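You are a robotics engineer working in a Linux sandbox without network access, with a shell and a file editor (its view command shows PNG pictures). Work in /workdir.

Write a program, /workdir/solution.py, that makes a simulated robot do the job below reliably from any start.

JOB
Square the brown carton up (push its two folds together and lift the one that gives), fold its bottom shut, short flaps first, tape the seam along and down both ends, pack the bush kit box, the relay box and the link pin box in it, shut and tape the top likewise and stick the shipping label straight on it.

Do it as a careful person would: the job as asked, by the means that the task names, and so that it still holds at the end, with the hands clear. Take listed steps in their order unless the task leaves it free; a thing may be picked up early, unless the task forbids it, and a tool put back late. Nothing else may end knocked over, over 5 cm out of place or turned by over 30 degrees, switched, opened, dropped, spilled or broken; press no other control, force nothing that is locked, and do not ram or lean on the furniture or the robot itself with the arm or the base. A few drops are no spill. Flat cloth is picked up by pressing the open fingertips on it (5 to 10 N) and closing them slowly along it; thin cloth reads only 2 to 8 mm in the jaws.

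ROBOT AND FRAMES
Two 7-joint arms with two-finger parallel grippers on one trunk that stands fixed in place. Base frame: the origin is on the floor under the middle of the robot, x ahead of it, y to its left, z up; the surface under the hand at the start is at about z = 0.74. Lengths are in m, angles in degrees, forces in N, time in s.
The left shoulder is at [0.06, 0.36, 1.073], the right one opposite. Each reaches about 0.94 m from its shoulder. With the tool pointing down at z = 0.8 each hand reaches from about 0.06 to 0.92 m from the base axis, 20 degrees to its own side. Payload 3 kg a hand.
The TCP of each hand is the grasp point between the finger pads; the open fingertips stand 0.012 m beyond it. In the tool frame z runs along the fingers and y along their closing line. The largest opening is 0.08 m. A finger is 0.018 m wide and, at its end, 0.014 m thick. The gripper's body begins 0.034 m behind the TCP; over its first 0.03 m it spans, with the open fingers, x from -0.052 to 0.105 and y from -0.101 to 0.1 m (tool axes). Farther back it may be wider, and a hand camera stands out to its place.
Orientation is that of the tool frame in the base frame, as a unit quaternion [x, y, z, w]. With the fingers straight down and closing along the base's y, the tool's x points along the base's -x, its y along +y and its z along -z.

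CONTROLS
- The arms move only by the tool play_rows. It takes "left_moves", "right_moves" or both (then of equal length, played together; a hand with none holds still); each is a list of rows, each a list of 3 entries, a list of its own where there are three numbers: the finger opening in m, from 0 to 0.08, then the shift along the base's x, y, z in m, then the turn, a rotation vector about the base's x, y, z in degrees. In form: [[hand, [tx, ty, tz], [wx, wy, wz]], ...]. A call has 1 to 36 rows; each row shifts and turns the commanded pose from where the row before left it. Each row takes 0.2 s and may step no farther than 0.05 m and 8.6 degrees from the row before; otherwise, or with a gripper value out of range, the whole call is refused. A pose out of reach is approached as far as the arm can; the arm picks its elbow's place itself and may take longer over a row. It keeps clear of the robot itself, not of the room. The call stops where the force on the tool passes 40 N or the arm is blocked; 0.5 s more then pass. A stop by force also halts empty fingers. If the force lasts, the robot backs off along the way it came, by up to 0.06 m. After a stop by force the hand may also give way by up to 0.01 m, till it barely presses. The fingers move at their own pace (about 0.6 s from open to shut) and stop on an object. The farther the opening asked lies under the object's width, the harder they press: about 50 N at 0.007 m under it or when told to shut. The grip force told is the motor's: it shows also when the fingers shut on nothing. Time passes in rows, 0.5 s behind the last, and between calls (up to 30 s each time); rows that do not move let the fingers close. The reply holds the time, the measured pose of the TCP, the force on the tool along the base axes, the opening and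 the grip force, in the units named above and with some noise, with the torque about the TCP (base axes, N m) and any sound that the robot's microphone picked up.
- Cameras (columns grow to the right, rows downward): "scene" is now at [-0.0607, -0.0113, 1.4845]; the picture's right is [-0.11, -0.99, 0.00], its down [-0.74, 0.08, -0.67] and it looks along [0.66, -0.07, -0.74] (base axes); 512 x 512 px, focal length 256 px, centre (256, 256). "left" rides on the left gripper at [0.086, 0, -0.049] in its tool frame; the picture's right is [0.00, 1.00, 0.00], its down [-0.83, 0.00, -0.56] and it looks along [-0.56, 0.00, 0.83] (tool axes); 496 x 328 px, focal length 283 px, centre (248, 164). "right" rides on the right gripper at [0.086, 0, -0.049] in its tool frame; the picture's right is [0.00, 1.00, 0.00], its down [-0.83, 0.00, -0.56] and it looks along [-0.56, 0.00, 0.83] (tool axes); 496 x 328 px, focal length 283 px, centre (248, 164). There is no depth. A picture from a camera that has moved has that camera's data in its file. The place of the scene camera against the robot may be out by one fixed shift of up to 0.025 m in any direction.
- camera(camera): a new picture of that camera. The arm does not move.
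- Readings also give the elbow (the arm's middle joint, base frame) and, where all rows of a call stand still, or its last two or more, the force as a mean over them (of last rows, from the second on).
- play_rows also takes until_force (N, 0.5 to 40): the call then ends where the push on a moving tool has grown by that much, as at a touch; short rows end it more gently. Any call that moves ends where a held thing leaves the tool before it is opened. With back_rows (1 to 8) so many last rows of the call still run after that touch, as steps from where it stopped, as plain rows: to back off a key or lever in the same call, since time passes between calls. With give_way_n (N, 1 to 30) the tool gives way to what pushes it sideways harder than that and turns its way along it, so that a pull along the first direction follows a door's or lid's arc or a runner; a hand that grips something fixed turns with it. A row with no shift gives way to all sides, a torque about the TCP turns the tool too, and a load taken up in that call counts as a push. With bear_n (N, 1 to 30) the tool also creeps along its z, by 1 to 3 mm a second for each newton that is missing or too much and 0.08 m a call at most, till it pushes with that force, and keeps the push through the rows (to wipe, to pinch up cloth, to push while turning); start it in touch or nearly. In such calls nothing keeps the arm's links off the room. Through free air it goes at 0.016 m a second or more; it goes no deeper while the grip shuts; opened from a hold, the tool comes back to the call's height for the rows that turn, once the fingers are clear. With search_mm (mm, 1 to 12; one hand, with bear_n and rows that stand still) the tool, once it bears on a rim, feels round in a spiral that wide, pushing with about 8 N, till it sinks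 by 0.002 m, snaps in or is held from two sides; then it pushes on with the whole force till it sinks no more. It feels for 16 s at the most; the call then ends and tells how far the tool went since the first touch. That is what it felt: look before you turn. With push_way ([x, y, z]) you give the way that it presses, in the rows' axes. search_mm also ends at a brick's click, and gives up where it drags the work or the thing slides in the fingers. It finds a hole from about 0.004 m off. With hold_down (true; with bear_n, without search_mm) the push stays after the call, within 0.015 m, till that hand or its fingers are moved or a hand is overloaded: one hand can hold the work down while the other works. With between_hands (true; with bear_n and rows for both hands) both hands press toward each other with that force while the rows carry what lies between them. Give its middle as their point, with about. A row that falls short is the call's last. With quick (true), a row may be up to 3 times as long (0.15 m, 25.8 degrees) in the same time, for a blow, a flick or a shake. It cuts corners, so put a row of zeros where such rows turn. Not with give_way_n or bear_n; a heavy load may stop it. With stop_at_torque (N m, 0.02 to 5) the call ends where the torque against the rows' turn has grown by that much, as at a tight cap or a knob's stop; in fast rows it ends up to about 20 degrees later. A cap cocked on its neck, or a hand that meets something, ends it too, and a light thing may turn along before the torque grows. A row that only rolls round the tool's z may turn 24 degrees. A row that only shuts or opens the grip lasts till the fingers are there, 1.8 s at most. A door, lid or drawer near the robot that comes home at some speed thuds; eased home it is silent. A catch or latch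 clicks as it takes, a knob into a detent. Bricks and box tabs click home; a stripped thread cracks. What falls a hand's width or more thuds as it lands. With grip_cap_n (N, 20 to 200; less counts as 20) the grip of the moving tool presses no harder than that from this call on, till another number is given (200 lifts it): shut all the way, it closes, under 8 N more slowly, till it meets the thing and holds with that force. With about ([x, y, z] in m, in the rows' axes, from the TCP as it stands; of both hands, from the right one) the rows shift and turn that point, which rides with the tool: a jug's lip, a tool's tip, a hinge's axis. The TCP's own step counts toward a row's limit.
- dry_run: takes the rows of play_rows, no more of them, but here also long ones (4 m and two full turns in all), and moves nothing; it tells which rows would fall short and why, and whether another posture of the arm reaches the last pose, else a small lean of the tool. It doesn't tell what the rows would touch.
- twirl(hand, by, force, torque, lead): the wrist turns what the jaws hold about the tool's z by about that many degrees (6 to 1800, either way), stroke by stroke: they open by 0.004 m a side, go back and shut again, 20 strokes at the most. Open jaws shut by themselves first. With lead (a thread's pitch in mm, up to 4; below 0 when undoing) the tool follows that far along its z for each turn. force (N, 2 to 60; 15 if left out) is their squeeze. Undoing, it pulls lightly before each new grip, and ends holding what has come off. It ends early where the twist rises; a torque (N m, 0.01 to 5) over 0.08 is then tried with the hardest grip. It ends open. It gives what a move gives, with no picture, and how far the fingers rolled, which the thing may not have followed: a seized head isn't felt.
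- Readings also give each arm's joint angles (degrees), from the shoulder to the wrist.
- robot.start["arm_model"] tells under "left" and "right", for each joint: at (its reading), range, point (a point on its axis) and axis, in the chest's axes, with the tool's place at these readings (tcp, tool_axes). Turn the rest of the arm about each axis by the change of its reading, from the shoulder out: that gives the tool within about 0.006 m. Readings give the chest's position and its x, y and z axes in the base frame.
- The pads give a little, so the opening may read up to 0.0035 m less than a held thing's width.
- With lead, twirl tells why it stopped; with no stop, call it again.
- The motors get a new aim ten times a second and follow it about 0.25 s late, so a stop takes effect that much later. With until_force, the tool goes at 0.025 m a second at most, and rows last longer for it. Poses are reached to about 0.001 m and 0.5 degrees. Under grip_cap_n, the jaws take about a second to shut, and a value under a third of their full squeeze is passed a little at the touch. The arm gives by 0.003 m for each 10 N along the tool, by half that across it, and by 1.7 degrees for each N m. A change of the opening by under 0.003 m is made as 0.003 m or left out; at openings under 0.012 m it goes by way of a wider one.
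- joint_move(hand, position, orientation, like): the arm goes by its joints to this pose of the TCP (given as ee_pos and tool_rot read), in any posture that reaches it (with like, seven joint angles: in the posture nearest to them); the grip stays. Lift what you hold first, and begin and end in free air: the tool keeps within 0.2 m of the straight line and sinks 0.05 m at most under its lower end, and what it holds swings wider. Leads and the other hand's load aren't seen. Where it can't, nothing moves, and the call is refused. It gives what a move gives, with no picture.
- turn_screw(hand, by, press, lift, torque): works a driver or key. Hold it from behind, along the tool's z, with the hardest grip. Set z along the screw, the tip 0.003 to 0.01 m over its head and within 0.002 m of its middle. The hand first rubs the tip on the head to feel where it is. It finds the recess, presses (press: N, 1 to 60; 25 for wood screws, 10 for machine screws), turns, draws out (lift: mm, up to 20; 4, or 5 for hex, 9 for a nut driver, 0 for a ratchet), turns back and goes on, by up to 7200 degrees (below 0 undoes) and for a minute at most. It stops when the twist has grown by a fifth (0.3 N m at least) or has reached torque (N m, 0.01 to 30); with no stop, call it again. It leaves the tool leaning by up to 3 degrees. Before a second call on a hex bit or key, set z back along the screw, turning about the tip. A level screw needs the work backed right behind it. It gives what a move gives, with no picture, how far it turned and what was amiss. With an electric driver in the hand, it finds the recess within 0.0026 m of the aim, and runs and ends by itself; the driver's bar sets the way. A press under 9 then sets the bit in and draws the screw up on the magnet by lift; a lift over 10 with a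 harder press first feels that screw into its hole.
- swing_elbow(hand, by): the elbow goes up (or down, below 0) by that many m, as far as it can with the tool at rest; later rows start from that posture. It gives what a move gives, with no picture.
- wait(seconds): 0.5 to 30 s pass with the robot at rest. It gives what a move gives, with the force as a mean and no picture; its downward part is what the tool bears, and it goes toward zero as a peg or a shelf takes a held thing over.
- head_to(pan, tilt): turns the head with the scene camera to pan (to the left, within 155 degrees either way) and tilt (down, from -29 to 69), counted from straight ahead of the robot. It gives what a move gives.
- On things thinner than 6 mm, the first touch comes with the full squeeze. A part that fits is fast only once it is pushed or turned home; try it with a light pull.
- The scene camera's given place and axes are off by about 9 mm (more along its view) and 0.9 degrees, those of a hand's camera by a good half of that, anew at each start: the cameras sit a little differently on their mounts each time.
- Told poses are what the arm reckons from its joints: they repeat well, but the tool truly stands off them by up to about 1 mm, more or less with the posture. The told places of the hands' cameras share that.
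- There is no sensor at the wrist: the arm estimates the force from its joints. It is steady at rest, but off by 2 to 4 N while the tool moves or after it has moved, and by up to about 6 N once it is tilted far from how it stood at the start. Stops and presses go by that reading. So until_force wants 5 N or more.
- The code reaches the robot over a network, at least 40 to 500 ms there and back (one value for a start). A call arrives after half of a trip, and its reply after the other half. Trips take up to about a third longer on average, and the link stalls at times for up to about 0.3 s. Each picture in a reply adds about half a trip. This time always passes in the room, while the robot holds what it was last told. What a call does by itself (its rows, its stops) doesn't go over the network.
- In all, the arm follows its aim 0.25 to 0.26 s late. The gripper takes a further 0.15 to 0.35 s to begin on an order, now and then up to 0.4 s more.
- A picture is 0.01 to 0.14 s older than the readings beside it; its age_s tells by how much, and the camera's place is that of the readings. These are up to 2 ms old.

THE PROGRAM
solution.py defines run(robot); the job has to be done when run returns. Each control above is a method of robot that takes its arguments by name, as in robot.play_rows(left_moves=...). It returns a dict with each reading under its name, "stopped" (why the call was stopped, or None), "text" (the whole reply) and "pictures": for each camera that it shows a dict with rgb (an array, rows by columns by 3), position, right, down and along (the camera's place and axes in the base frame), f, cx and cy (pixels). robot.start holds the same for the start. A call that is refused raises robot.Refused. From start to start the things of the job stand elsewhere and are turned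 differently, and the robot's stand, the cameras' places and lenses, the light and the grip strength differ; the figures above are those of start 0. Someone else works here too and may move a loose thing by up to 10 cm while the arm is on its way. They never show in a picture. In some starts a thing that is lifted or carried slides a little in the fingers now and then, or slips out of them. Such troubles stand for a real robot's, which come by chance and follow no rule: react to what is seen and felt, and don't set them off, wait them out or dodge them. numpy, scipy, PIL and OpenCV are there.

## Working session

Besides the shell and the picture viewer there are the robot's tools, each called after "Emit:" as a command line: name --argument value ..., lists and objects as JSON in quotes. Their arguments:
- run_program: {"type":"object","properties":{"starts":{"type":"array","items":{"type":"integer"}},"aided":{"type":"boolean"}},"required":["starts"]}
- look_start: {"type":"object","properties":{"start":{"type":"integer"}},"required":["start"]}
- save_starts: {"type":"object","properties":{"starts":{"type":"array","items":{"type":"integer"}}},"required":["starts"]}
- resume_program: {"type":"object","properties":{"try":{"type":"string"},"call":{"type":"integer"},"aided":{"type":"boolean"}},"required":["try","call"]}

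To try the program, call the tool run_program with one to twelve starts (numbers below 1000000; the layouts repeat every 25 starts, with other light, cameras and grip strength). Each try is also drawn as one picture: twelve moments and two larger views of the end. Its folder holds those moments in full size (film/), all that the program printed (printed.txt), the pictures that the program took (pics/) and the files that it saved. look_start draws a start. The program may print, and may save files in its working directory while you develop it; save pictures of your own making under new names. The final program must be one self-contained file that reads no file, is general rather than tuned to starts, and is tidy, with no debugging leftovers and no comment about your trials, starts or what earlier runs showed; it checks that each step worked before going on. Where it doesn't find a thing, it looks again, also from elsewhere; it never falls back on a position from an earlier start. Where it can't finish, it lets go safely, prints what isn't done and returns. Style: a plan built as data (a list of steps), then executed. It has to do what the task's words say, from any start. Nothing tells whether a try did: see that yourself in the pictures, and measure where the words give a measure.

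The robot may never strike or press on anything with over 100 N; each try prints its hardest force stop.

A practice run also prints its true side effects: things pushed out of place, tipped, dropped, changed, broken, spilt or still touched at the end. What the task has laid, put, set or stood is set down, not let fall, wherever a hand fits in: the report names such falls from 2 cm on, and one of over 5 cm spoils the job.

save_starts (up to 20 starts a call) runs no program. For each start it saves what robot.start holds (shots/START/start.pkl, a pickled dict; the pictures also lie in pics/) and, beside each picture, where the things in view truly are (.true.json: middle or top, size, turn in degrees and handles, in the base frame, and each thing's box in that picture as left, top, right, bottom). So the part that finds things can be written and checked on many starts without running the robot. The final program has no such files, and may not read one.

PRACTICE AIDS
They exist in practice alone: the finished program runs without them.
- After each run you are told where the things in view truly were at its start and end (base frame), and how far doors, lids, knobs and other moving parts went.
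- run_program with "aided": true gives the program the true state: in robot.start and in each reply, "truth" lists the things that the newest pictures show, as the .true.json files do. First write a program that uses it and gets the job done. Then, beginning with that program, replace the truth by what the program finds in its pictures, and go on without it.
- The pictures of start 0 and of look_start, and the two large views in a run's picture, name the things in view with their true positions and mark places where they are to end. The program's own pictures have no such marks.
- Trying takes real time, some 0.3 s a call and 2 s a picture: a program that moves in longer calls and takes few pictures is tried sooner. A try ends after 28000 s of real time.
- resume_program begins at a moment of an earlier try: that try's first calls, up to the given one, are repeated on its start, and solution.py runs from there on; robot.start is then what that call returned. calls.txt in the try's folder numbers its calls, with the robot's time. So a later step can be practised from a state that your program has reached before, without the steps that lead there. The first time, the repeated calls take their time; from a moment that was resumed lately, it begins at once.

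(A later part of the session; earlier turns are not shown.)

```bash
cd /workdir && sed -n 400,800p main/e_job.py
```

```text
        arms.go("right", right(0, 0.004, 40), step=0.008)
        arms.go("left", bracing_pose(carton), step=0.008)
        arms.go("right", right(-12, 0.06, 48),
                *(right(angle, 0.057) for angle in (12, 30, 50, 72, 92)), step=0.008)
        arms.both(lambda hand: [raised(arms.aim[hand], 0.08)], step=0.02)
        carton = scene.inspect_carton(left=42, right=42, short=85)
        require(min(carton.left, carton.right) > 28, "the long flaps have sprung back")

    # ----- Taping --------------------------------------------------------------------------------

    def can_take(self, name, poses):
        """Whether the left hand reaches the first pose, and has room in all of them."""
        return (clearance(poses, self.scene.obstacles(name)) > 0
                and self.arms.can_reach("left", poses[0]))

    def lean_gun_over(self, poses):
        """Grip a gun that stands on its edge, and lean it so far that it lies down hub upward."""
        arms = self.arms
        self.pick_up("fallen gun", "left", poses[0], 0.027, FULL_GRIP)
        arms.go("left", *(pose._replace(grip=None) for pose in poses[1:-1]), step=0.01, spin=5)
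        self.set_down("left", poses[-1])
        arms.go("left", Pose(grip=0.07))
        self.back_out("left")

    def swing_gun_over(self, poses):
        """Let an upturned gun hang from a light grip, and lay it down the other way up."""
        arms = self.arms
        self.pick_up("fallen gun", "left", poses[0], 0.021, BOX_GRIP)
        arms.go("left", *(pose._replace(grip=None) for pose in poses[1:]), step=0.015)
        first, *swinging, last = gun_swinging_poses(self.gun_home)
        arms.travel("left", first)
        arms.go("left", *swinging, step=0.012, spin=5)
        self.set_down("left", last)
        self.let_go("left", 0.03)

    def find_gun(self):
        """Measure the gun as it lies hub upward; a fallen gun may first have to be laid so."""
        for _ in range(4):
            self.scene.places.pop("fallen gun", None)
            with suppress(Trouble):
                return self.scene.inspect("tape gun", "left")
            gun = self.scene.inspect_fallen_gun()
            poses = gun_hanging_poses(gun) if gun.over == 180 else gun_leaning_poses(gun)
            if gun.over == 0 or not self.can_take("fallen gun", poses):
                self.draw_out("fallen gun")
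            elif gun.over == 180:
                self.swing_gun_over(poses)
            else:
                self.lean_gun_over(poses)
        raise Trouble("the tape gun does not lie hub upward")

    def take_gun(self):
        """Lift the gun, dragging it clear first if need be; gives how it sat in the fingers."""
        arms, scene = self.arms, self.scene
        arms.rest("right")
        gun = self.find_gun()
        if not self.can_take("tape gun", gun_taking_poses(gun)):
            self.draw_out("tape gun")
            gun = self.find_gun()
            require(self.can_take("tape gun", gun_taking_poses(gun)), "the tape gun is hemmed in")
        self.pick_up("tape gun", "left", gun_taking_poses(gun)[0], 0.02, FULL_GRIP)
        self.taken_at["left"] = absolute(GUN_HOLD, self.gun_home)
        gripped = scene.in_fingers("tape gun", "left", GUN_HOLD)
        arms.go("left", raised(arms.aim["left"], 0.03), step=0.01)
        arms.rise("left")
        return gripped

    def hold_down(self):
        self.arms.press("right", -UP, HOLDING_FORCE - self.arms.force("right")[2], 0.0004)

    def tape_is_cut(self):
        """Whether the snap of the blade was heard later than the rip of the roll."""
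        return self.arms.heard.rfind("snap") > self.arms.heard.rfind("rip")

    def tape(self):
        """Hold the flaps shut and run the gun up one end, along the seam and down the other."""
        arms, scene, carton = self.arms, self.scene, self.scene.carton
        ahead, aside = way(carton.yaw), way(carton.yaw + 90)
        felt = np.zeros(3)

        def roll(stages, onto=None, give=0.0011):
            poses = [taping_pose(carton, *stage, hold=hold) for stage in stages]
            if onto is not None:
                arms.press("left", onto, ROLLER_FORCE, give)
                felt[:] = arms.aim["left"].p - poses[0].p
            arms.go("left", *(pose._replace(p=pose.p + felt) for pose in poses), step=0.005,
                    spin=2.5)

        gripped = self.take_gun()
        arms.go("left", taping_pose(carton, -0.16, 0.1, -10, 0.15))
        holding = [pressing_pose(on_top(carton, 0.05, 0, height), carton.yaw + heading, tilt, grip)
                   for heading, tilt, height, grip in HOLDING]
        arms.reach("right", holding[0], POSTURES["holding"]["right"])
        arms.go("right", *holding[1:], step=0.005, spin=5, ramp=True)
        self.hold_down()
        arms.go("left", taping_pose(carton, -0.165, 0.03, -12, 0.05))
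        hold = slipped(GUN_HOLD, gripped, scene.in_fingers("tape gun", "left", GUN_HOLD))
        arms.heard = ""
        roll(STROKE["approach"])
        roll(STROKE["near end"], ahead)
        roll(STROKE["onto the top"], -UP, 0.0004)
        behind = pressing_pose(on_top(carton, -0.02, -0.045, -0.006), carton.yaw + 80, 45, 0.06)
        arms.go("right", raised(arms.aim["right"], 0.02), step=0.005)
        arms.go("right", Pose(arms.aim["right"].p + UP * 0.01 - aside * 0.1, behind.R))
        roll(STROKE["seam"])
        arms.go("right", raised(behind, 0.034))
        arms.go("right", behind, step=0.01)
        self.hold_down()
        roll(STROKE["round the edge"])
        roll(STROKE["far end"], -ahead)
        for stage in STROKE["cutting"]:
            if not self.tape_is_cut():
                roll([stage])
        roll(STROKE["away"])
        require(self.tape_is_cut() or "rip" not in arms.heard, "the tape is not cut")
        arms.go("right", raised(behind, 0.05))
        arms.rest("right")
        arms.go("left", taping_pose(carton, 0.05, 0.1, 0, 0.08))

    def return_gun(self):
        """Lay the gun where it first lay; if it has fallen elsewhere, fetch it from there."""
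        home = self.gun_home
        for _ in range(2):
            if "left" in self.taken_at:
                self.put_back("left")
                self.scene.places["tape gun"] = home
            gun = self.find_gun()
            if np.linalg.norm(middle(gun) - middle(home)) < 0.025 and abs(gun.yaw - home.yaw) < 15:
                return
            self.take_gun()
        raise Trouble("the gun is not in its place")

    def check_tape(self):
        carton = self.scene.inspect_carton(left=90, right=90, short=90)
        require(min(carton.left, carton.right) > 75, "the tape does not hold the flaps")
        self.scene.inspect_tape()

    # ----- Turning over and packing --------------------------------------------------------------

    def turn_over(self):
        """Clamp the carton between the hands and tip it forward, a quarter turn at a time."""
        arms, scene = self.arms, self.scene
        carton = scene.carton
        x, y, _ = self.choose_site(packing_poses, self.site, scene.obstacles("carton"))
        half_height = (carton.z + CARD / 2 - TABLE) / 2

        def clamp(*stages, **options):
            arms.both(lambda hand: [clamping_pose(hand, *stage) for stage in stages], **options)

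        def tip(offset, halves, roll, tilts):
            stages = []
            for angle in range(0, 91, 15):
                height = halves[0] * sin(angle) + halves[1] * cos(angle) + 0.015
                point = vec(x, y, TABLE + height) + turn(LEFT, angle) @ offset
                stages.append((point, 0, roll + angle, np.interp(angle, (0, 90), tilts), CLAMP))
            clamp(*stages, step=0.02, spin=6)
            clamp((point - UP * 0.015, 0, roll + 90, tilts[1], CLAMP),
                  (point - UP * 0.015, 0, roll + 90, tilts[1], -0.008), step=0.004)
            return point - UP * 0.015

        first = on_top(carton, -0.045, 0, -0.028)
        for hand in HANDS:
            arms.travel(hand, clamping_pose(hand, first, carton.yaw, 0, 30, -0.04),
                        POSTURES["turning"][hand])
        clamp((first + UP * 0.08, carton.yaw, 0, 20, -0.03), (first, carton.yaw, 0, 12, -0.015))
        clamp((first, carton.yaw, 0, 12, CLAMP), (first + UP * 0.015, carton.yaw, 0, 12, CLAMP),
              step=0.005)
        require((arms.force("left") - arms.force("right"))[1] > 10,
                "the carton is not between the hands")
        offset = vec(-0.045, 0, first[2] - TABLE - half_height)
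        point = tip(offset, (HALF_LENGTH, half_height), 0, (12, 0))
        second = vec(x + 0.004, y, point[2])
        clamp((second, 0, 90, 0, -0.008), step=0.02)
        clamp((second, 0, 90, 0, CLAMP), step=0.005)
        point = tip(vec(0.004, 0, 0.045), (half_height, HALF_LENGTH), 90, (0, -14))
        clamp((point + UP * 0.02, 0, 180, -14, -0.03), (point + UP * 0.2, 0, 180, -14, -0.08))
        scene.carton = Carton(x, y, 0, HINGES["top"])
        scene.inspect_carton()

    def spread_flaps(self):
        """Bend both long flaps out, so that a hand fits in between them."""
        arms, scene = self.arms, self.scene
        carton = scene.carton

        def inside(hand, angle):
            return flap_pose(carton, hand, angle, 0.058, 20, inside=True)

        start = {"left": max(carton.left, 0) + 10, "right": max(carton.right, 0) + 10}
        for hand in HANDS:
            arms.travel(hand, inside(hand, start[hand]), POSTURES["long flaps"][hand])
        arms.both(lambda hand: [raised(inside(hand, start[hand]), 0.04), inside(hand, start[hand])],
                  step=0.025)
        arms.both(lambda hand: [inside(hand, angle)
                                for angle in (-15, -30, -45, -60, -80, -100, -80, -60, -40)],
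                  step=0.01)
        arms.both(lambda hand: [raised(arms.aim[hand], 0.1)], step=0.03)
        carton = scene.inspect_carton(left=-30, right=-30)
        require(max(carton.left, carton.right) < -15, "the long flaps have sprung back")

    def packing_grasp(self, name):
        """The grasp for lowering a box into the carton, or None if it lies badly for that."""
        hand, grasp = PACKING[name][:2]
        place = self.scene.locate(name)
        grasp = grasp._replace(side=180 * round((-90 * SIDE[hand] - place.yaw) / 180))
        pose = box_pose(place, grasp)
        fits = (abs(wrap(place.yaw - 90, 180)) < 45 and self.arms.can_reach(hand, pose)
                and clearance([pose], self.scene.obstacles(name)) > 0.008 and self.untried(pose))
        return grasp if fits else None

    def pack(self, name):
        """Carry a box to its place in the middle of the carton, lying across it."""
        arms, scene = self.arms, self.scene
        hand = PACKING[name].hand
        arms.rest(other(hand))
        if name not in scene.places and scene.in_carton(name, hand):
            return
        for moves_left in (2, 1, 0):
            if self.packing_grasp(name):
                scene.inspect(name, hand, -90 * SIDE[hand])
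            grasp = self.packing_grasp(name)
            if grasp:
                break
            require(moves_left, f"the {name} lies badly")
            self.set_aside(name)
        carton, place = scene.carton, scene.places[name]
        heading = carton.yaw - 90 * SIDE[hand]
        x, y, _ = middle(carton) + way(heading) * PACKING[name].across
        goal = place._replace(x=x, y=y, yaw=heading - grasp.side, z=TABLE + 2 * CARD)
        hold = relative(box_pose(place, grasp), place)
        self.pick_up(name, hand, box_pose(place, grasp), place.size[1], BOX_GRIP)
        over = carton.z + FLAP + 0.015
        beside = place._replace(y=np.clip(place.y, y - 0.34, y + 0.34), z=TABLE + CARRY_HEIGHT)
        arms.go(hand, *(absolute(hold, at) for at in (
            place._replace(z=beside.z), beside, beside._replace(z=over), goal._replace(z=over))))
        carried = scene.in_fingers(name, hand, hold, place.size)
        require(abs(carried.dip) < 13, f"the {name} has turned in the fingers")
        slip = carried.x + sin(carried.dip) * place.size[2] / 2
        if abs(slip) > 0.0035:
            hold = hold._replace(p=hold.p - AHEAD * slip)
        arms.go(hand, absolute(hold, goal._replace(z=over)))
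        self.lower_in(name, absolute(hold, goal), way(heading))
        self.let_go(hand, 0.012, 0.2)
        require(scene.in_carton(name, hand), f"the {name} is not in the carton")

    def lower_in(self, name, pose, across):
        """Lower a box into the carton; where it catches, try a little to either side."""
        hand = PACKING[name].hand
        for nudge in (0, 0.004, -0.004):
            nudged = pose._replace(p=pose.p + across * nudge)
            self.arms.go(hand, raised(nudged, 0.102), step=0.02)
            if self.set_down(hand, nudged) < PACKING[name].leeway:
                return
        raise Trouble(f"the {name} does not go down")

    def raise_flaps(self):
        """Push the spread long flaps back up."""
        arms, scene = self.arms, self.scene
        carton = scene.carton

        def outside(hand, angle, radius=0.06):
            return flap_pose(carton, hand, angle, radius, 42)

        for hand in HANDS:
            arms.travel(hand, outside(hand, -68, 0.078), POSTURES["long flaps"][hand])
        arms.both(lambda hand: [outside(hand, -68, 0.078)])
        arms.both(lambda hand: [outside(hand, angle)
                                for angle in (-68, -45, -25, -5, 10, -10, -25)], step=0.01)
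        arms.both(lambda hand: [raised(arms.aim[hand], 0.06)])
        carton = scene.inspect_carton(yaw=carton.yaw + 180, left=-7, right=-7)
        require(min(carton.left, carton.right) > -20, "the long flaps have sprung back")

    # ----- Labelling -----------------------------------------------------------------------------

    def take_label(self):
        """Pinch the end that stands out over the feeder, and draw the label off; gives the hold."""
        arms = self.arms
        arms.rest("left")
        label = self.scene.inspect("label", "right")
        self.label_home = self.label_home or label
        require(np.linalg.norm(middle(label) - middle(self.label_home)) < 0.03,
                "the label is no longer on the feeder")
        poses = drawing_poses(label)
        arms.travel("right", poses[0], POSTURES["label"]["right"])
        arms.go("right", poses[0])
        arms.go("right", *poses[1:3], step=0.008)
        arms.go("right", poses[3], least=10, ramp=True)
        arms.grasp("right", FULL_GRIP)
        arms.go("right", *poses[4:], step=0.005, least=2)
        return label_hold(label)

    def lay_label(self):
        """Lay the label beside the tape, far end first, and hold that end while letting go."""
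        arms, scene = self.arms, self.scene
        if self.label_home and scene.label_on_carton():
            return
        goal = label_place(scene.carton)
        hold = self.take_label()
        arms.go("right", raised(arms.aim["right"], 0.04), label_pose(goal, hold, -0.01, 0.11, 45))
        view = scene.view_of("left", middle(goal, 0.08), goal.yaw + 35, 0.33, 45)
        hold = relative(hold, scene.in_fingers("held label", "right", hold, view=view))
        arms.go("right", *(label_pose(goal, hold, *stage) for stage in LAYING), step=0.005, spin=3)
        arms.reach("left", dabbing_pose(goal, 0.08, 0.07, 232, 38), POSTURES["label"]["left"])
        arms.go("left", dabbing_pose(goal, 0.04, 0.02, 232, 38))
        arms.go("left", dabbing_pose(goal, 0.04, -0.004, 232, 38), step=0.005)
        arms.go("right", Pose(grip=0.012))
        arms.go("right", label_pose(goal, hold, -0.075, 0.024, 50),
                label_pose(goal, hold, -0.1, 0.04, 45), step=0.005)
        arms.rest("right")
        arms.go("left", raised(arms.aim["left"], 0.03), step=0.006)

    def press_label(self):
        """Press the label down all over, and check that it lies straight."""
        arms, scene = self.arms, self.scene
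        label = scene.label_on_carton()
        require(label, "the label is not on the carton")
        arms.reach("left", dabbing_pose(label, 0.044, 0.04), POSTURES["label"]["left"])
        for grip, direction in ((0.014, -1), (0.044, 1)):
            arms.go("left", *(dabbing_pose(label, along * direction, height)._replace(grip=grip)
                              for along in np.linspace(-0.044, 0.044, 5)
                              for height in (0.014, -0.004, -0.004, 0.014)), step=0.007)
        label = scene.label_on_carton()
        require(label and abs(label.yaw - scene.carton.yaw) < 6, "the label lies askew")


# ---------------------------------------------------------------------------------------------
# The plan
# ---------------------------------------------------------------------------------------------

ATTEMPTS = 6

# After a step has failed, the work is taken up again `back` steps before it. The work goes on
# past a step that keeps failing only if that step is not `vital`.
Step = namedtuple("Step", "goal action arguments back vital", defaults=((), 0, True))


def closing(face):
    return [
        Step("turn the carton's ends to the hands", Job.swivel, (90,)),
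        Step(f"fold the short {face} flaps", Job.fold_short_flaps, back=1),
        Step("turn the carton for taping", Job.swivel, (TAPING,)),
        Step(f"fold the long {face} flaps", Job.fold_long_flaps),
        Step(f"tape the {face}", Job.tape),
        Step("put the tape gun back", Job.return_gun, vital=False),
        Step(f"make sure of the {face} tape", Job.check_tape, back=2),
    ]


PLAN = [
    Step("find the things", Job.survey),
    Step("move the boxes out of the way", Job.clear_boxes),
    Step("make room round the flat carton", Job.slide_flat),
    Step("move the boxes that it hemmed in", Job.clear_boxes, (True,)),
    Step("square the carton up", Job.square_up, back=2),
    *closing("bottom"),
    Step("turn the carton over", Job.turn_over),
    Step("spread the top flaps", Job.spread_flaps),
    *(Step(f"pack the {name}", Job.pack, (name,)) for name in PACKING),
    Step("raise the top flaps", Job.raise_flaps),
    *closing("top"),
    Step("lay the label on the top", Job.lay_label),
    Step("press the label down", Job.press_label, back=1),
    Step("draw the hands clear", Job.withdraw),
]


def get_clear(job):
    """Whether the hands got free after a failed step."""
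    for _ in range(ATTEMPTS):
        try:
            job.recover()
            return True
        except (Trouble, job.arms.robot.Refused) as trouble:
            print(f"Could not get clear: {trouble}")
    return False


def execute(job, plan):
    """Work through the plan, trying again after trouble; gives the steps that were not done."""
    index, failures, passed_over = 0, Counter(), []
    while index < len(plan):
        step = plan[index]
        try:
            step.action(job, *step.arguments)
            index += 1
        except (Trouble, job.arms.robot.Refused) as trouble:
            print(f"Could not {step.goal}: {trouble}")
            failures[index] += 1
            spent = failures[index] >= ATTEMPTS
            if not get_clear(job) or spent and step.vital:
                break
            passed_over += [step] * spent
            index += 1 if spent else -step.back
    return passed_over + plan[index:]


def run(robot):
    left_over = execute(Job(robot), PLAN)
    print("Not done: " + "; ".join(step.goal for step in left_over) if left_over else "All done.")
```

```bash
cd /workdir && cat main/dev.py && cat tools/B && cat tools/C && cat tools/P && ls runs | tail -20
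```

```text
# ======================= development harness (not part of the final program) ==================
import os, pickle, time, base64, traceback, zlib
_log = open('log.txt', 'w', buffering=1)
def print(*a): _log.write(' '.join(str(x) for x in a) + '\n')
def r3(v, k=3): return str(np.round(np.asarray(v, float), k).tolist()).replace(' ', '')
def ri(v): return str(np.round(np.asarray(v, float)).astype(int).tolist()).replace(' ', '')
SHOTS = []
class Spy:
    def __init__(s, robot, n=0):
        s.robot = robot; s.start = robot.start; s.Refused = robot.Refused; s.n = n; s.truth = {}; s.last = dict(robot.start); s.verbose = s.trace = False
    def __getattr__(s, name):
        if name.startswith('__'): raise AttributeError(name)
        def call(**kw):
            try: rep = getattr(s.robot, name)(**kw)
            except s.Refused as e:
                print('   REFUSED', name, str(e)[:80]); raise
            finally: s.n += 1
            s.last.update(rep)
            if name == 'camera':
                t = rep.get('truth') or []; t = t['things'] if isinstance(t, dict) else t
                s.truth.update({x['name']: x for x in t}); c = kw['camera']; p = dict(rep['pictures'][c])
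                p['rgb'] = cv2.imencode('.png', p['rgb'])[1]
                SHOTS.append(dict(n=s.n, camera=c, picture=p, opening=s.last.get(c + '_grip_width'), truth={x['name']: x for x in t}, step=STEP[0], hand=[s.last.get(c + k) for k in ('_ee_pos', '_tool_rot')]))
            snd = [l[7:].strip() for l in rep['text'].split('\n') if l.startswith('heard')]
            if snd and (s.verbose or any(w.strip() != 'rip' for x in snd for w in x.split(','))): print('   #%d heard' % s.n, *snd)
            if rep['stopped'] and 'as was asked' not in rep['stopped']: print('   #%d STOP' % s.n, rep['stopped'][:90], ri(s.last['left_wrist_force']), ri(s.last['right_wrist_force']))
            for k in rep:
                if 'out of reach' in k: print('   #%d FAR' % s.n, k[:5], str(rep[k])[:60], ri(s.last[k.split()[0] + '_joint angles']))
            if s.verbose and name != 'camera': print('   #%d' % s.n, name[:4], *['%s %s F%s g%.3f q%s' % (h[0], r3(s.last[h + '_ee_pos']), ri(s.last[h + '_wrist_force']), s.last[h + '_grip_width'], ri(s.last[h + '_joint angles'])) for h in HANDS if h + '_moves' in kw or kw.get('hand') == h])
            return rep
        return call
STEP = ['']; SPY = [None]
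def true_place(name):
    T = SPY[0].truth
    if name == 'flat carton':
        t = T.get('brown carton inside')
        if t: u, a = way(t['yaw']), way(t['yaw'] + 90); p = vec(*t['top']) + 0.075 * u + 0.045 * a; return p[0], p[1], t['yaw']
    t = T.get({'tape gun': 'red tape gun', 'label': 'shipping label'}.get(name, name))
    if t and 'centre' in t: return t['centre'][0], t['centre'][1], t['yaw'] + 90 * (name in ('label', 'relay box'))
def true_carton():
    T = SPY[0].truth; o = []
    t = T.get('brown carton inside')
    if t: o.append('%s %d' % (r3(t['top']), t['yaw']))
    for k in ('bottom', 'top'):
        o.append(k[0] + ':' + ','.join('%d' % T[n]['now'] if n in T else '-' for n in ('brown carton %s %s flap' % (w, k) for w in ('front', 'back', 'left', 'right'))))
    if 'brown carton left wall' in T: o.append('w%d' % T['brown carton left wall']['now'])
    return ' '.join(o)
_fit = fit
def fit(views, thing, guess, doubt, *a, **kw):
    place, share = _fit(views, thing, guess, doubt, *a, **kw)
    name = next((n for n, t in THINGS.items() if t is thing), '?'); t = true_place(name) if SPY[0] else None
    if abs(guess.z) < 0.1: print('   held', name, r3(vec(place.x, place.y, place.z) * 1e3, 1), r3([place.yaw, place.dip], 1), 'q%.2f' % share)
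    elif name == 'carton': print('   fit carton', r3(place[:2], 4), '%.1f z%.3f' % place[2:4], ri(place[4:]), 'q%.2f' % share, '| true', true_carton())
    else: print('   fit', name, r3(place[:2]), '%.1f' % place.yaw, 'q%.2f' % share, 'err %.1f %.1f %.1f' % ((place.x - t[0]) * 1e3, (place.y - t[1]) * 1e3, wrap(place.yaw - t[2], thing.period)) if t else '')
    return place, share
_move = Arms.move
def traced_move(self, paths, *a, **kw):
    if not SPY[0] or not SPY[0].trace or 'go' in vars(self) or STEP[0].startswith('tape') or 'until_force' in kw or 'bear_n' in kw: return _move(self, paths, *a, **kw)
    for goals in zip(*paths.values()):
        _move(self, {h: [g] for h, g in zip(paths, goals)}, *a, **kw)
        if kw.get('step', 1) <= 0.02:
            self.robot.camera(camera='scene'); print('   #%d' % SPY[0].n, *['%s%s' % (h[0], ri(self.force(h))) for h in paths], true_carton())
    return False
Arms.move = traced_move
_press = Arms.press
def press(self, hand, direction, force, give):
    free, p0, out, go = self.force(hand), self.aim[hand].p, [], self.go
    def spy(*a, **k):
        go(*a, **k); out.append('%.0f:%.1f/%.1f' % ((self.aim[hand].p - p0) @ direction * 1e3, (free - self.force(hand)) @ direction, self.opening(hand) * 1e3))
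        if SPY[0].trace: self.robot.camera(camera='scene'); print('      ', out[-1], 'r', ri(self.force('right')), true_carton())
    self.go = spy; tr = SPY[0].trace
    try: return _press(self, hand, direction, force, give)
    finally: del self.go; print('   press', hand[0], *out, 'r', ri(self.force('right')), 'G%.0f' % self.reading['left_grasp_force'])
Arms.press = press
_down = Job.set_down
def set_down(self, hand, pose):
    above = _down(self, hand, pose); print('   down %.0f mm' % (above * 1e3), ri(self.arms.force(hand))); return above
Job.set_down = set_down
_shows = Scene.tape_shows
def tape_shows(self, view, points):
    w = view.chroma[..., 0] - view.chroma[..., 2]; a = way(self.carton.yaw + 90) * 0.042; on, l, r = (view.sample(w, points + a * s) for s in (0, 1, -1))
    print('   tape %.3f' % np.median(on - (l + r) / 2)); return _shows(self, view, points)
Scene.tape_shows = tape_shows
def save_shots(): pickle.dump(SHOTS, open('shots.pkl', 'wb'))

def pack_state(job):
    sc = job.scene
    return dict(aim={h: tuple(p) for h, p in job.arms.aim.items()}, job={k: v for k, v in vars(job).items() if k not in ('arms', 'scene', 'put_back', 'taken_at', 'gun_home', 'label_home', 'balked')}, home=job.gun_home and tuple(job.gun_home), taken={h: tuple(p) for h, p in job.taken_at.items()},
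                scene={k: v for k, v in vars(sc).items() if k not in ('arms', 'cameras', 'views', 'places', 'carton', 'board')}, board=tuple(sc.board), places={k: tuple(v) for k, v in sc.places.items()},
                carton=sc.carton and tuple(sc.carton), cams={k: (c.mount, c.table) for k, c in sc.cameras.items()})
def unpack_state(job, st):
    sc = job.scene; job.arms.aim = {h: Pose(*p) for h, p in st['aim'].items()}; vars(job).update(st['job']); vars(sc).update(st['scene'])
    sc.board = Place(*st['board']) if 'board' in st else Place(sc.board[0], sum(sc.board[1:]) / 2, 0)
    job.gun_home = st.get('home') and Place(*st['home']); job.taken_at = {h: Pose(*p) for h, p in st.get('taken', {}).items()}
    sc.places = {k: Place(*v[:5], v[5] if len(v) > 5 else BOXES.get(k, [None])[0]) for k, v in st['places'].items()}; sc.carton = st['carton'] and Carton(*st['carton'])
    for k, (m, t) in st['cams'].items(): sc.cameras[k].mount, sc.cameras[k].table = m, t
def run(robot):
    st = pickle.loads(base64.b64decode(STATE)) if STATE else None
    SPY[0] = robot = Spy(robot, st['n'] if st else 0); job = Job(robot); t0 = time.time(); first = [st['step'] if st else 0]; fails = [0]
    if st: unpack_state(job, st)
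    def wrapped(i, step):
        def action(job, *a):
            if i < first[0] or i in SKIP: return
            first[0] = 0
            name = 'state%d.pkl' % i
            while os.path.exists(name): name = name[:-4] + 'r.pkl'
            pickle.dump({**pack_state(job), 'n': robot.n, 'step': i}, open(name, 'wb')); STEP[0] = step.goal; robot.verbose = i in VERBOSE; robot.trace = i in TRACE
            if i > LAST: raise SystemExit
            print('[%d] %s #%d t%.0f real %.0f' % (i, step.goal, robot.n, robot.last['clock'], time.time() - t0))
            try: step.action(job, *a)
            except Trouble as e:
                print('   TROUBLE #%d' % robot.n, e, '@', ','.join('%s:%d' % (f.name, f.lineno) for f in traceback.extract_tb(e.__traceback__)[1:3])); fails[0] += 1
                if fails[0] >= TRIES: raise SystemExit
                raise
            if i == 0: print('   site', r3(job.site[:2]), 'table', r3([job.scene.near, job.scene.left, job.scene.right]), r3(job.scene.board[:3]))
        return step._replace(action=action)
    try: print('GAVE UP' if execute(job, [wrapped(i, s) for i, s in enumerate(PLAN)]) else 'DONE')
    except SystemExit: pass
    except Exception: print(traceback.format_exc()[-700:])
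    print('end #%d t%.0f real %.0f' % (robot.n, robot.last['clock'], time.time() - t0)); save_shots()
_snap = Scene.snap
def snap(self, name):
    v = _snap(self, name); t = SPY[0].truth.pop('shipping label', None) if SPY[0] and 'label' in STEP[0] else None
    if t: e = vec(*t['centre']) - middle(label_place(self.carton)); print('   label #%d' % SPY[0].n, ri(vec(e @ way(self.carton.yaw), e @ way(self.carton.yaw + 90), e[2]) * 1e3), '%.0f' % wrap(t['yaw'] + 90 - self.carton.yaw, 180), t['tilt'], t['foot_top_z'])
    return v
Scene.snap = snap
_make_way = Arms.make_way
def make_way(self, hand, pose):
    d = cdist(hand_points(self.aim[hand]), hand_points(pose)).min()
    if d < 0.1: print('   hands %.3f apart' % d)
    _make_way(self, hand, pose)
Arms.make_way = make_way
#!/usr/bin/env python
"""B [last=N] [v=1,2] [tries=N] [from=RUN:STEP] [skip=..] [extra=file]: builds the development solution.py"""
import sys,base64,pickle,ast,glob
o=dict(a.split('=') for a in sys.argv[1:]); st=None
if 'from' in o:
    r,k=o['from'].split(':'); d=glob.glob(f'/workdir/runs/{r}*')[0]; raw=open(f'{d}/state{k}.pkl','rb').read(); st=base64.b64encode(raw)
    print('resume',d.split('/')[-1],'call',pickle.loads(raw)['n'],'| calls.txt:',open(d+'/calls.txt').read().strip().split('\n')[-1][:60])
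src=''.join(open(f'/workdir/main/{f}.py').read() for f in('a_base','b_vision','c_scene','d_poses','e_job','dev'))
src+=f"\nSTATE={st!r}\nLAST={o.get('last',99)}\nVERBOSE=[{o.get('v','')}]\nTRACE=[{o.get('t','')}]\nSKIP=[{o.get('skip','')}]\nTRIES={o.get('tries',4)}\n"+(open(o['extra']).read() if 'extra' in o else '')
ast.parse(src); open('/workdir/solution.py','w').write(src)
#!/bin/bash
cd /workdir; cat main/a_base.py main/b_vision.py main/c_scene.py main/d_poses.py main/e_job.py > solution.py; python -c "import ast;ast.parse(open('solution.py').read())"; wc -l solution.py; md5sum solution.py
#!/usr/bin/env python
"""P run:n,n,n [run:n..]: montage of a run's own pictures (nearest numbers at or after n)"""
import sys,glob,cv2,numpy as np,os
ims=[]
for a in sys.argv[1:]:
    r,ns=a.split(':'); F=sorted(glob.glob(f'/workdir/runs/{r}/pics/*.png'),key=lambda f:int(os.path.basename(f).split('_')[0]))
    for n in ns.split(','):
        cam=n.lstrip('0123456789'); k=int(n[:len(n)-len(cam)])
        f=next(f for f in F if int(os.path.basename(f).split('_')[0])>=k and os.path.basename(f).split('_')[1].startswith(cam))
        im=cv2.imread(f); im=cv2.resize(im[130:330,105:407] if 'scene' in f else im,(496,328)); cv2.putText(im,os.path.basename(f),(5,22),0,0.7,(255,0,255),2); ims.append(im)
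ims+=[ims[0]*0]*(-len(ims)%3); cv2.imwrite('/workdir/view/a.png',np.vstack([np.hstack(ims[i:i+3]) for i in range(0,len(ims),3)]))
105_start14
105_start16
105_start22
106_start14
106_start8
107_start3
107_start8
108_start10
109_start3
109_start8
110_start50
110_start51
110_start52
110_start53
110_start54
110_start55
110_start56
110_start57
110_start58
110_start59
```

```bash
cd /workdir && cat tools/plan_lib.py && cat x/e_gun3.py && cat x/e_gun.py && cat tools/ed.py
```

```text
import sys,pickle,time; sys.path.insert(0,'/workdir/tools'); from lay import layout
exec(''.join(open(f'/workdir/main/{f}.py').read() for f in('a_base','b_vision','c_scene','d_poses','e_job')))
def r3(v,k=2): return str(np.round(np.asarray(v,float),k).tolist()).replace(' ','')
LAY=pickle.load(open('/workdir/x/layouts.pkl','rb'))
def make(s):
    T=layout(s); st=pickle.load(open(f'/workdir/shots/{s}/start.pkl','rb')); R=type('R',(),{'start':st}); j=Job(R); sc=j.scene; L=LAY[s]
    sc.near,sc.left,sc.right=L['edges']; sc.board=Place(*L['board']); sc.places['tape gun']=Place(*L['gun'])
    for n in BOXES: t=T[n]; sc.places[n]=Place(*t['centre'][:2],t['yaw']+90*(n=='relay box'),size=BOXES[n][0])
    t=T['shipping label']; sc.places['label']=Place(*t['centre'][:2],wrap(t['yaw']+90,180),.815)
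    t=T['brown carton inside']; p=vec(*t['top'])+.075*way(t['yaw'])+.045*way(t['yaw']+90); sc.places['flat carton']=Place(p[0],p[1],t['yaw'])
    sc.survey=lambda:0; j.survey(); return j
ATTEMPTS = 2
def run(robot):
    SPY[0] = robot = Spy(robot, 0); job = Job(robot); arms, scene = job.arms, job.scene
    def truth(tag, rest=True):
        robot.truth.pop('red tape gun', None); scene.overview() if rest else scene.snap('scene'); t = robot.truth.pop('red tape gun', None); print(tag, '#%d' % robot.n, t and (t['centre'], t['yaw'], t['tilt']))
    _wo = job.way_out
    def wo(n):
        r = _wo(n); print('   way out', n, r and (r[0], r3(r[1].p), r3(r[2]))); return r
    job.way_out = wo
    _ih = scene.inspect_fallen_gun
    def ih():
        h = _ih(); print('   fallen', r3(h[:5]), h.over); return h
    scene.inspect_fallen_gun = ih
    try:
        execute(job, PLAN[:2])
        gun = job.gun_home = job.find_gun()
        p = absolute(Pose(vec(-0.0866, -0.0165, 0.028), tool(0)), gun).p
        scene.places['fallen gun'] = h = Place(p[0], p[1], gun.yaw, p[2]); del scene.places['tape gun']
        _go = arms.go
        def go(hand, *poses, **k):
            for q in poses:
                r = _go(hand, q, **k); truth('    at %s F%s g%.4f' % (r3(arms.aim[hand].p), ri(arms.force(hand)), arms.opening(hand)), False)
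            return r
        arms.go = go
        job.swing_gun_over(gun_hanging_poses(h)); del arms.go
        truth('flipped')
        left = execute(job, [PLAN[10]]); truth('after')
    except Exception: print(traceback.format_exc()[-700:])
    save_shots()
ATTEMPTS = 2
def run(robot):
    SPY[0] = robot = Spy(robot, 0); job = Job(robot); arms, scene = job.arms, job.scene
    def truth(tag):
        robot.truth.pop('red tape gun', None); scene.overview(); t = robot.truth.pop('red tape gun', None); print(tag, '#%d' % robot.n, t and (t['centre'], t['yaw'], t['tilt'], t['handles'][0][2]))
    _ih = scene.inspect_handle
    def ih():
        h = _ih(); print('   handle', r3(h[:5])); return h
    scene.inspect_handle = ih
    try:
        execute(job, PLAN[:2])
        for roll, z in ((80, 0.87), (-70, 0.87), (85, 0.87), (-65, 0.86)):
            job.take_gun(); home = job.gun_home
            pose = absolute(GUN_HOLD, home._replace(y=0.33)); R = turn(way(home.yaw), roll) @ pose.R
            arms.go('left', Pose(vec(*pose.p[:2], 1.0), R), Pose(vec(*pose.p[:2], z), R))
            arms.go('left', Pose(grip=0.08), Pose(arms.aim['left'].p - R[:, 2] * 0.06), step=0.05); job.taken_at.clear(); arms.rest('left')
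            truth('dropped %d' % roll)
            left = execute(job, [PLAN[10]]); truth('after')
            if left: break
    except Exception: print(traceback.format_exc()[-700:])
    save_shots()
def sub(f, a, b, n=1):
    f='/workdir/main/'+f+'.py'; s=open(f).read(); assert s.count(a)==n, (f,a,s.count(a)); open(f,'w').write(s.replace(a,b))
def between(f, a, b, new):
    f='/workdir/main/'+f+'.py'; s=open(f).read(); i=s.index(a); j=s.index(b,i) if b else len(s); open(f,'w').write(s[:i]+new+s[j:])
```

```bash
cd /workdir && tools/B last=3 v=1 tries=3 && sed -n 60,100p runs/110_start51/calls.txt | cut -c1-170
```

```text
60 128.2 s play_rows
61 131.2 s play_rows
62 133.4 s play_rows
63 138.5 s play_rows
64 140.9 s play_rows
65 142.3 s play_rows
66 144.0 s play_rows
67 150.0 s play_rows
68 153.3 s joint_move
69 155.8 s joint_move
70 158.4 s play_rows
71 158.7 s camera
72 162.6 s play_rows
73 166.6 s joint_move
74 169.8 s play_rows
75 173.0 s play_rows
76 175.8 s play_rows
77 181.4 s play_rows
78 184.1 s play_rows
79 185.8 s play_rows
80 187.9 s play_rows
81 189.2 s play_rows
82 191.3 s play_rows
83 192.3 s play_rows
84 194.3 s play_rows
85 195.3 s play_rows
86 197.4 s play_rows
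87 198.8 s play_rows
88 202.1 s play_rows
89 205.5 s play_rows
90 209.1 s play_rows
91 210.6 s play_rows
92 212.2 s play_rows
93 214.3 s play_rows
94 217.8 s joint_move
95 218.2 s camera
96 221.1 s joint_move
97 223.3 s play_rows
98 223.6 s camera
99 225.9 s joint_move
100 229.1 s joint_move
```

Emit:
run_program --starts '[51]' --aided true

```text
start 51: the program ran to its end; ended at 247 s after 107 calls; force stops 0; side effects: parcel pins is still touched; picture: runs/111_start51/film.png
truly, at the start (base frame, m): bush kit box middle [0.68, -0.255, 0.758], turned -146.0 degrees; brown carton inside top [0.662, 0.106, 0.818], turned -92.0 degrees; relay box middle [0.68, 0.294, 0.758], turned -75.0 degrees; link pin box middle [0.918, 0.277, 0.755], turned 4.0 degrees; shipping label middle [0.803, -0.258, 0.815], turned -80.0 degrees; brown carton right bottom flap middle [0.614, -0.077, 0.744], turned to -0.0 degrees (shut 90.0, open 0.0); brown carton back bottom flap middle [0.612, -0.042, 0.751], turned to 0.0 degrees (shut 90.0, open 0.0); brown carton back wall middle [0.7, -0.046, 0.751], turned to 178.0 degrees (shut 90.0, open 0.0); label feeder middle [0.829, -0.254, 0.777], turned -80.0 degrees; brown carton back top flap middle [0.789, -0.049, 0.751], turned to 0.0 degrees (shut 90.0, open 0.0); brown carton left bottom flap middle [0.623, 0.143, 0.748], turned to 0.0 degrees (shut 90.0, open 0.0); brown carton front bottom flap middle [0.618, 0.108, 0.742], turned to 0.0 degrees (shut 90.0, open 0.0); brown carton left wall middle [0.708, 0.139, 0.748], turned to 2.0 degrees (shut 90.0, open 0.0); brown carton front top flap middle [0.795, 0.101, 0.742], turned to 0.0 degrees (shut 90.0, open 0.0); brown carton left top flap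 middle [0.793, 0.136, 0.748], turned to 0.0 degrees (shut 90.0, open 0.0)
truly, at the end (base frame, m): bush kit box middle [0.66, -0.508, 0.758], turned -90.0 degrees; brown carton inside top [0.662, 0.106, 0.818], turned -92.0 degrees; link pin box middle [0.799, 0.605, 0.855], turned 112.0 degrees; shipping label middle [0.803, -0.258, 0.815], turned -80.0 degrees; red tape gun middle [0.843, 0.422, 0.769], turned -6.0 degrees
truly, parts that move: brown carton right bottom flap turns from 90 (shut) to 0 (open) degrees: -0 at the start, -0 to -0 on the way, -0 at the end; brown carton back bottom flap turns from 90 (shut) to 0 (open) degrees: 0 at the start, 0 to 0 on the way, 0 at the end; brown carton back wall turns from 90 (shut) to 0 (open) degrees: 178 at the start, 178 to 178 on the way, 178 at the end; brown carton back top flap turns from 90 (shut) to 0 (open) degrees: 0 at the start, 0 to 0 on the way, 0 at the end; brown carton left bottom flap turns from 90 (shut) to 0 (open) degrees: 0 at the start, 0 to 0 on the way, 0 at the end; brown carton front bottom flap turns from 90 (shut) to 0 (open) degrees: 0 at the start, 0 to 0 on the way, 0 at the end; brown carton left wall turns from 90 (shut) to 0 (open) degrees: 2 at the start, 2 to 2 on the way, 2 at the end; brown carton front top flap turns from 90 (shut) to 0 (open) degrees: 0 at the start, 0 to 0 on the way, 0 at the end
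```

```bash
cd /workdir && cut -c1-200 runs/111_start51/log.txt | tail -70
```

```text
   #48 join l [0.678,0.294,1.052] F[0,-1,0] g0.080 q[8,14,-2,103,0,63,21]
   #49 play l [0.679,0.295,0.822] F[-1,0,1] g0.072 q[6,33,0,111,0,36,22]
   #50 play l [0.678,0.295,0.767] F[0,-1,1] g0.072 q[6,40,0,109,-1,31,22]
   #51 play l [0.678,0.295,0.767] F[0,-1,1] g0.049 q[6,40,0,109,-1,31,22]
   #52 STOP stopped in row 5 (left hand): the held thing left the tool; the commanded pose is now the  [0,-1,0] [-1,1,-2]
   #52 play l [0.678,0.296,0.866] F[0,-1,0] g0.033 q[6,28,0,112,0,40,21]
   TROUBLE #52 stopped in row 5 (left hand): the held thing left the tool; the commanded pose is now the measured one @ clear_boxes:1619,set_aside:1605
Could not move the boxes out of the way: stopped in row 5 (left hand): the held thing left the tool; the commanded pose is now the measured one
   #53 play l [0.678,0.296,0.866] F[0,-2,0] g0.000 q[6,28,0,112,0,40,21]
   #54 play l [0.678,0.296,0.866] F[0,-1,0] g0.021 q[6,28,0,112,0,40,21]
   #55 play l [0.678,0.296,0.926] F[1,-1,0] g0.021 q[6,22,0,111,0,47,21]
   #56 play l [0.678,0.296,1.052] F[1,0,0] g0.021 q[6,13,0,104,0,63,21]
   #57 join l [0.519,0.45,1.12] F[2,-1,1] g0.021 q[-3,-16,-7,128,-2,67,-9]
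[1] move the boxes out of the way #57 t116 real 70
   #59 join l [0.669,0.336,1.052] F[0,0,1] g0.021 q[5,11,-2,107,0,62,-68]
   #60 play l [0.67,0.336,0.914] F[0,-1,2] g0.080 q[4,22,-2,114,1,45,-68]
   fit relay box [0.679,0.297] 20.5 q1.00 err -1.5 0.8 0.5
   #62 play l [0.67,0.337,1.052] F[1,-1,0] g0.080 q[4,12,-2,106,0,62,-68]
   #63 join l [0.679,0.297,1.052] F[0,-2,0] g0.080 q[8,14,-2,103,1,63,26]
   #64 play l [0.679,0.297,0.823] F[0,-1,1] g0.072 q[6,33,0,111,0,36,27]
   #65 play l [0.679,0.297,0.766] F[1,0,2] g0.072 q[6,40,0,109,0,30,27]
   #66 play l [0.679,0.297,0.766] F[1,0,2] g0.000 q[6,40,0,109,0,30,27]
   TROUBLE #66 the relay box is not in the fingers @ clear_boxes:1619,set_aside:1602
Could not move the boxes out of the way: the relay box is not in the fingers
   #67 play l [0.679,0.297,0.766] F[1,0,2] g0.000 q[6,40,0,109,0,30,27]
   #68 play l [0.679,0.297,0.766] F[1,0,2] g0.020 q[6,40,0,109,0,30,27]
   #69 play l [0.679,0.297,0.827] F[1,-2,-1] g0.020 q[6,33,0,111,0,36,27]
   #70 play l [0.68,0.297,1.051] F[0,0,0] g0.020 q[6,14,0,103,0,63,26]
   #71 join l [0.52,0.45,1.119] F[1,0,0] g0.020 q[-3,-16,-8,128,-2,67,-9]
[1] move the boxes out of the way #71 t149 real 87
   #73 join l [0.623,0.316,1.051] F[1,-1,1] g0.020 q[7,4,-3,116,0,60,-66]
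   #74 play l [0.623,0.316,0.915] F[0,-1,2] g0.080 q[7,15,-2,124,1,41,-66]
   fit relay box [0.632,0.277] 23.2 q1.00 err -1.7 0.1 0.2
   #76 play l [0.623,0.316,1.053] F[1,0,-1] g0.080 q[6,4,-2,116,0,60,-66]
   #77 join l [0.64,0.281,1.052] F[0,0,0] g0.080 q[12,7,-4,112,1,61,31]
   #78 play l [0.64,0.281,0.822] F[0,-1,1] g0.072 q[6,29,1,119,-1,32,32]
   #79 play l [0.64,0.281,0.767] F[0,0,2] g0.072 q[7,36,1,117,-1,27,32]
   #80 play l [0.64,0.281,0.767] F[-1,0,4] g0.049 q[7,36,1,118,-1,27,32]
   #81 play l [0.66,0.576,0.792] F[1,-1,1] g0.049 q[-32,40,12,106,-14,36,-101]
   #82 play l [0.66,0.576,0.767] F[0,-1,1] g0.049 q[-31,43,12,105,-14,34,-101]
   down 1 mm [0,-1,1]
   #83 play l [0.66,0.576,0.767] F[0,-1,1] g0.071 q[-31,43,12,105,-14,34,-101]
   #84 play l [0.66,0.576,0.837] F[1,0,1] g0.071 q[-33,35,14,107,-12,40,-102]
   #85 play l [0.66,0.576,1.052] F[0,0,1] g0.071 q[-35,17,17,99,-6,64,-106]
   #86 join l [0.52,0.45,1.12] F[0,0,0] g0.071 q[-3,-16,-7,128,-2,67,-10]
   #87 join r [0.648,-0.274,1.052] F[-1,1,-1] g0.080 q[6,9,2,110,-1,61,-22]
   #88 play r [0.648,-0.274,0.915] F[-1,2,2] g0.080 q[6,19,2,117,-1,43,-21]
   fit bush kit box [0.68,-0.256] 35.0 q0.98 err 0.4 -1.4 1.0
   #90 play r [0.666,-0.266,0.821] F[0,0,1] g0.074 q[6,32,3,113,-3,35,-24]
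   #91 play r [0.665,-0.267,0.766] F[-1,0,1] g0.074 q[6,39,2,111,-3,30,-24]
   #92 play r [0.665,-0.267,0.766] F[-1,0,1] g0.051 q[6,39,2,111,-3,30,-24]
   #93 play r [0.66,-0.528,0.791] F[0,0,1] g0.051 q[-23,38,8,110,-8,33,-100]
   #94 play r [0.661,-0.527,0.766] F[0,0,1] g0.051 q[-22,41,6,109,-8,31,-101]
   down 0 mm [0,0,1]
   #95 play r [0.66,-0.527,0.766] F[1,1,1] g0.073 q[-22,40,6,109,-8,31,-101]
   #96 play r [0.66,-0.528,0.836] F[-2,2,0] g0.073 q[-23,32,8,111,-6,37,-102]
   #97 play r [0.66,-0.528,1.052] F[-3,0,1] g0.073 q[-24,14,10,103,-3,63,-104]
   #98 join r [0.52,-0.45,1.12] F[0,0,1] g0.073 q[-2,-16,-8,128,-2,67,-9]
   #99 join l [0.804,0.272,1.055] F[0,0,0] g0.071 q[6,25,1,94,-6,37,11]
   #100 play l [0.804,0.271,0.885] F[1,-1,1] g0.080 q[8,39,-1,98,-7,19,14]
   fit link pin box [0.917,0.278] 3.8 q1.00 err -1.4 1.0 -0.2
   #102 play l [0.804,0.273,1.054] F[1,-1,0] g0.080 q[6,25,1,94,-6,37,11]
   #103 join l [0.916,0.278,1.054] F[2,-2,0] g0.080 q[13,45,-8,67,-42,34,-114]
   #104 play l [0.916,0.278,0.815] F[2,-3,1] g0.071 q[15,69,-15,59,-49,22,-95]
   #105 play l [0.916,0.279,0.759] F[2,-2,2] g0.071 q[14,78,-16,51,-49,22,-94]
   #106 play l [0.916,0.278,0.76] F[2,-2,2] g0.035 q[14,78,-16,51,-49,22,-94]
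   #107 FAR left  row 22 (row 22: the arm is stretched; short by 0.025 m and 3 [2,80,-32,31,-15,84,-73]
   #107 play l [0.799,0.605,0.86] F[3,-1,-2] g0.035 q[2,80,-32,31,-15,84,-73]
   TROUBLE #107 the left arm does not reach @ clear_boxes:1619,set_aside:1605
end #107 t247 real 156
```

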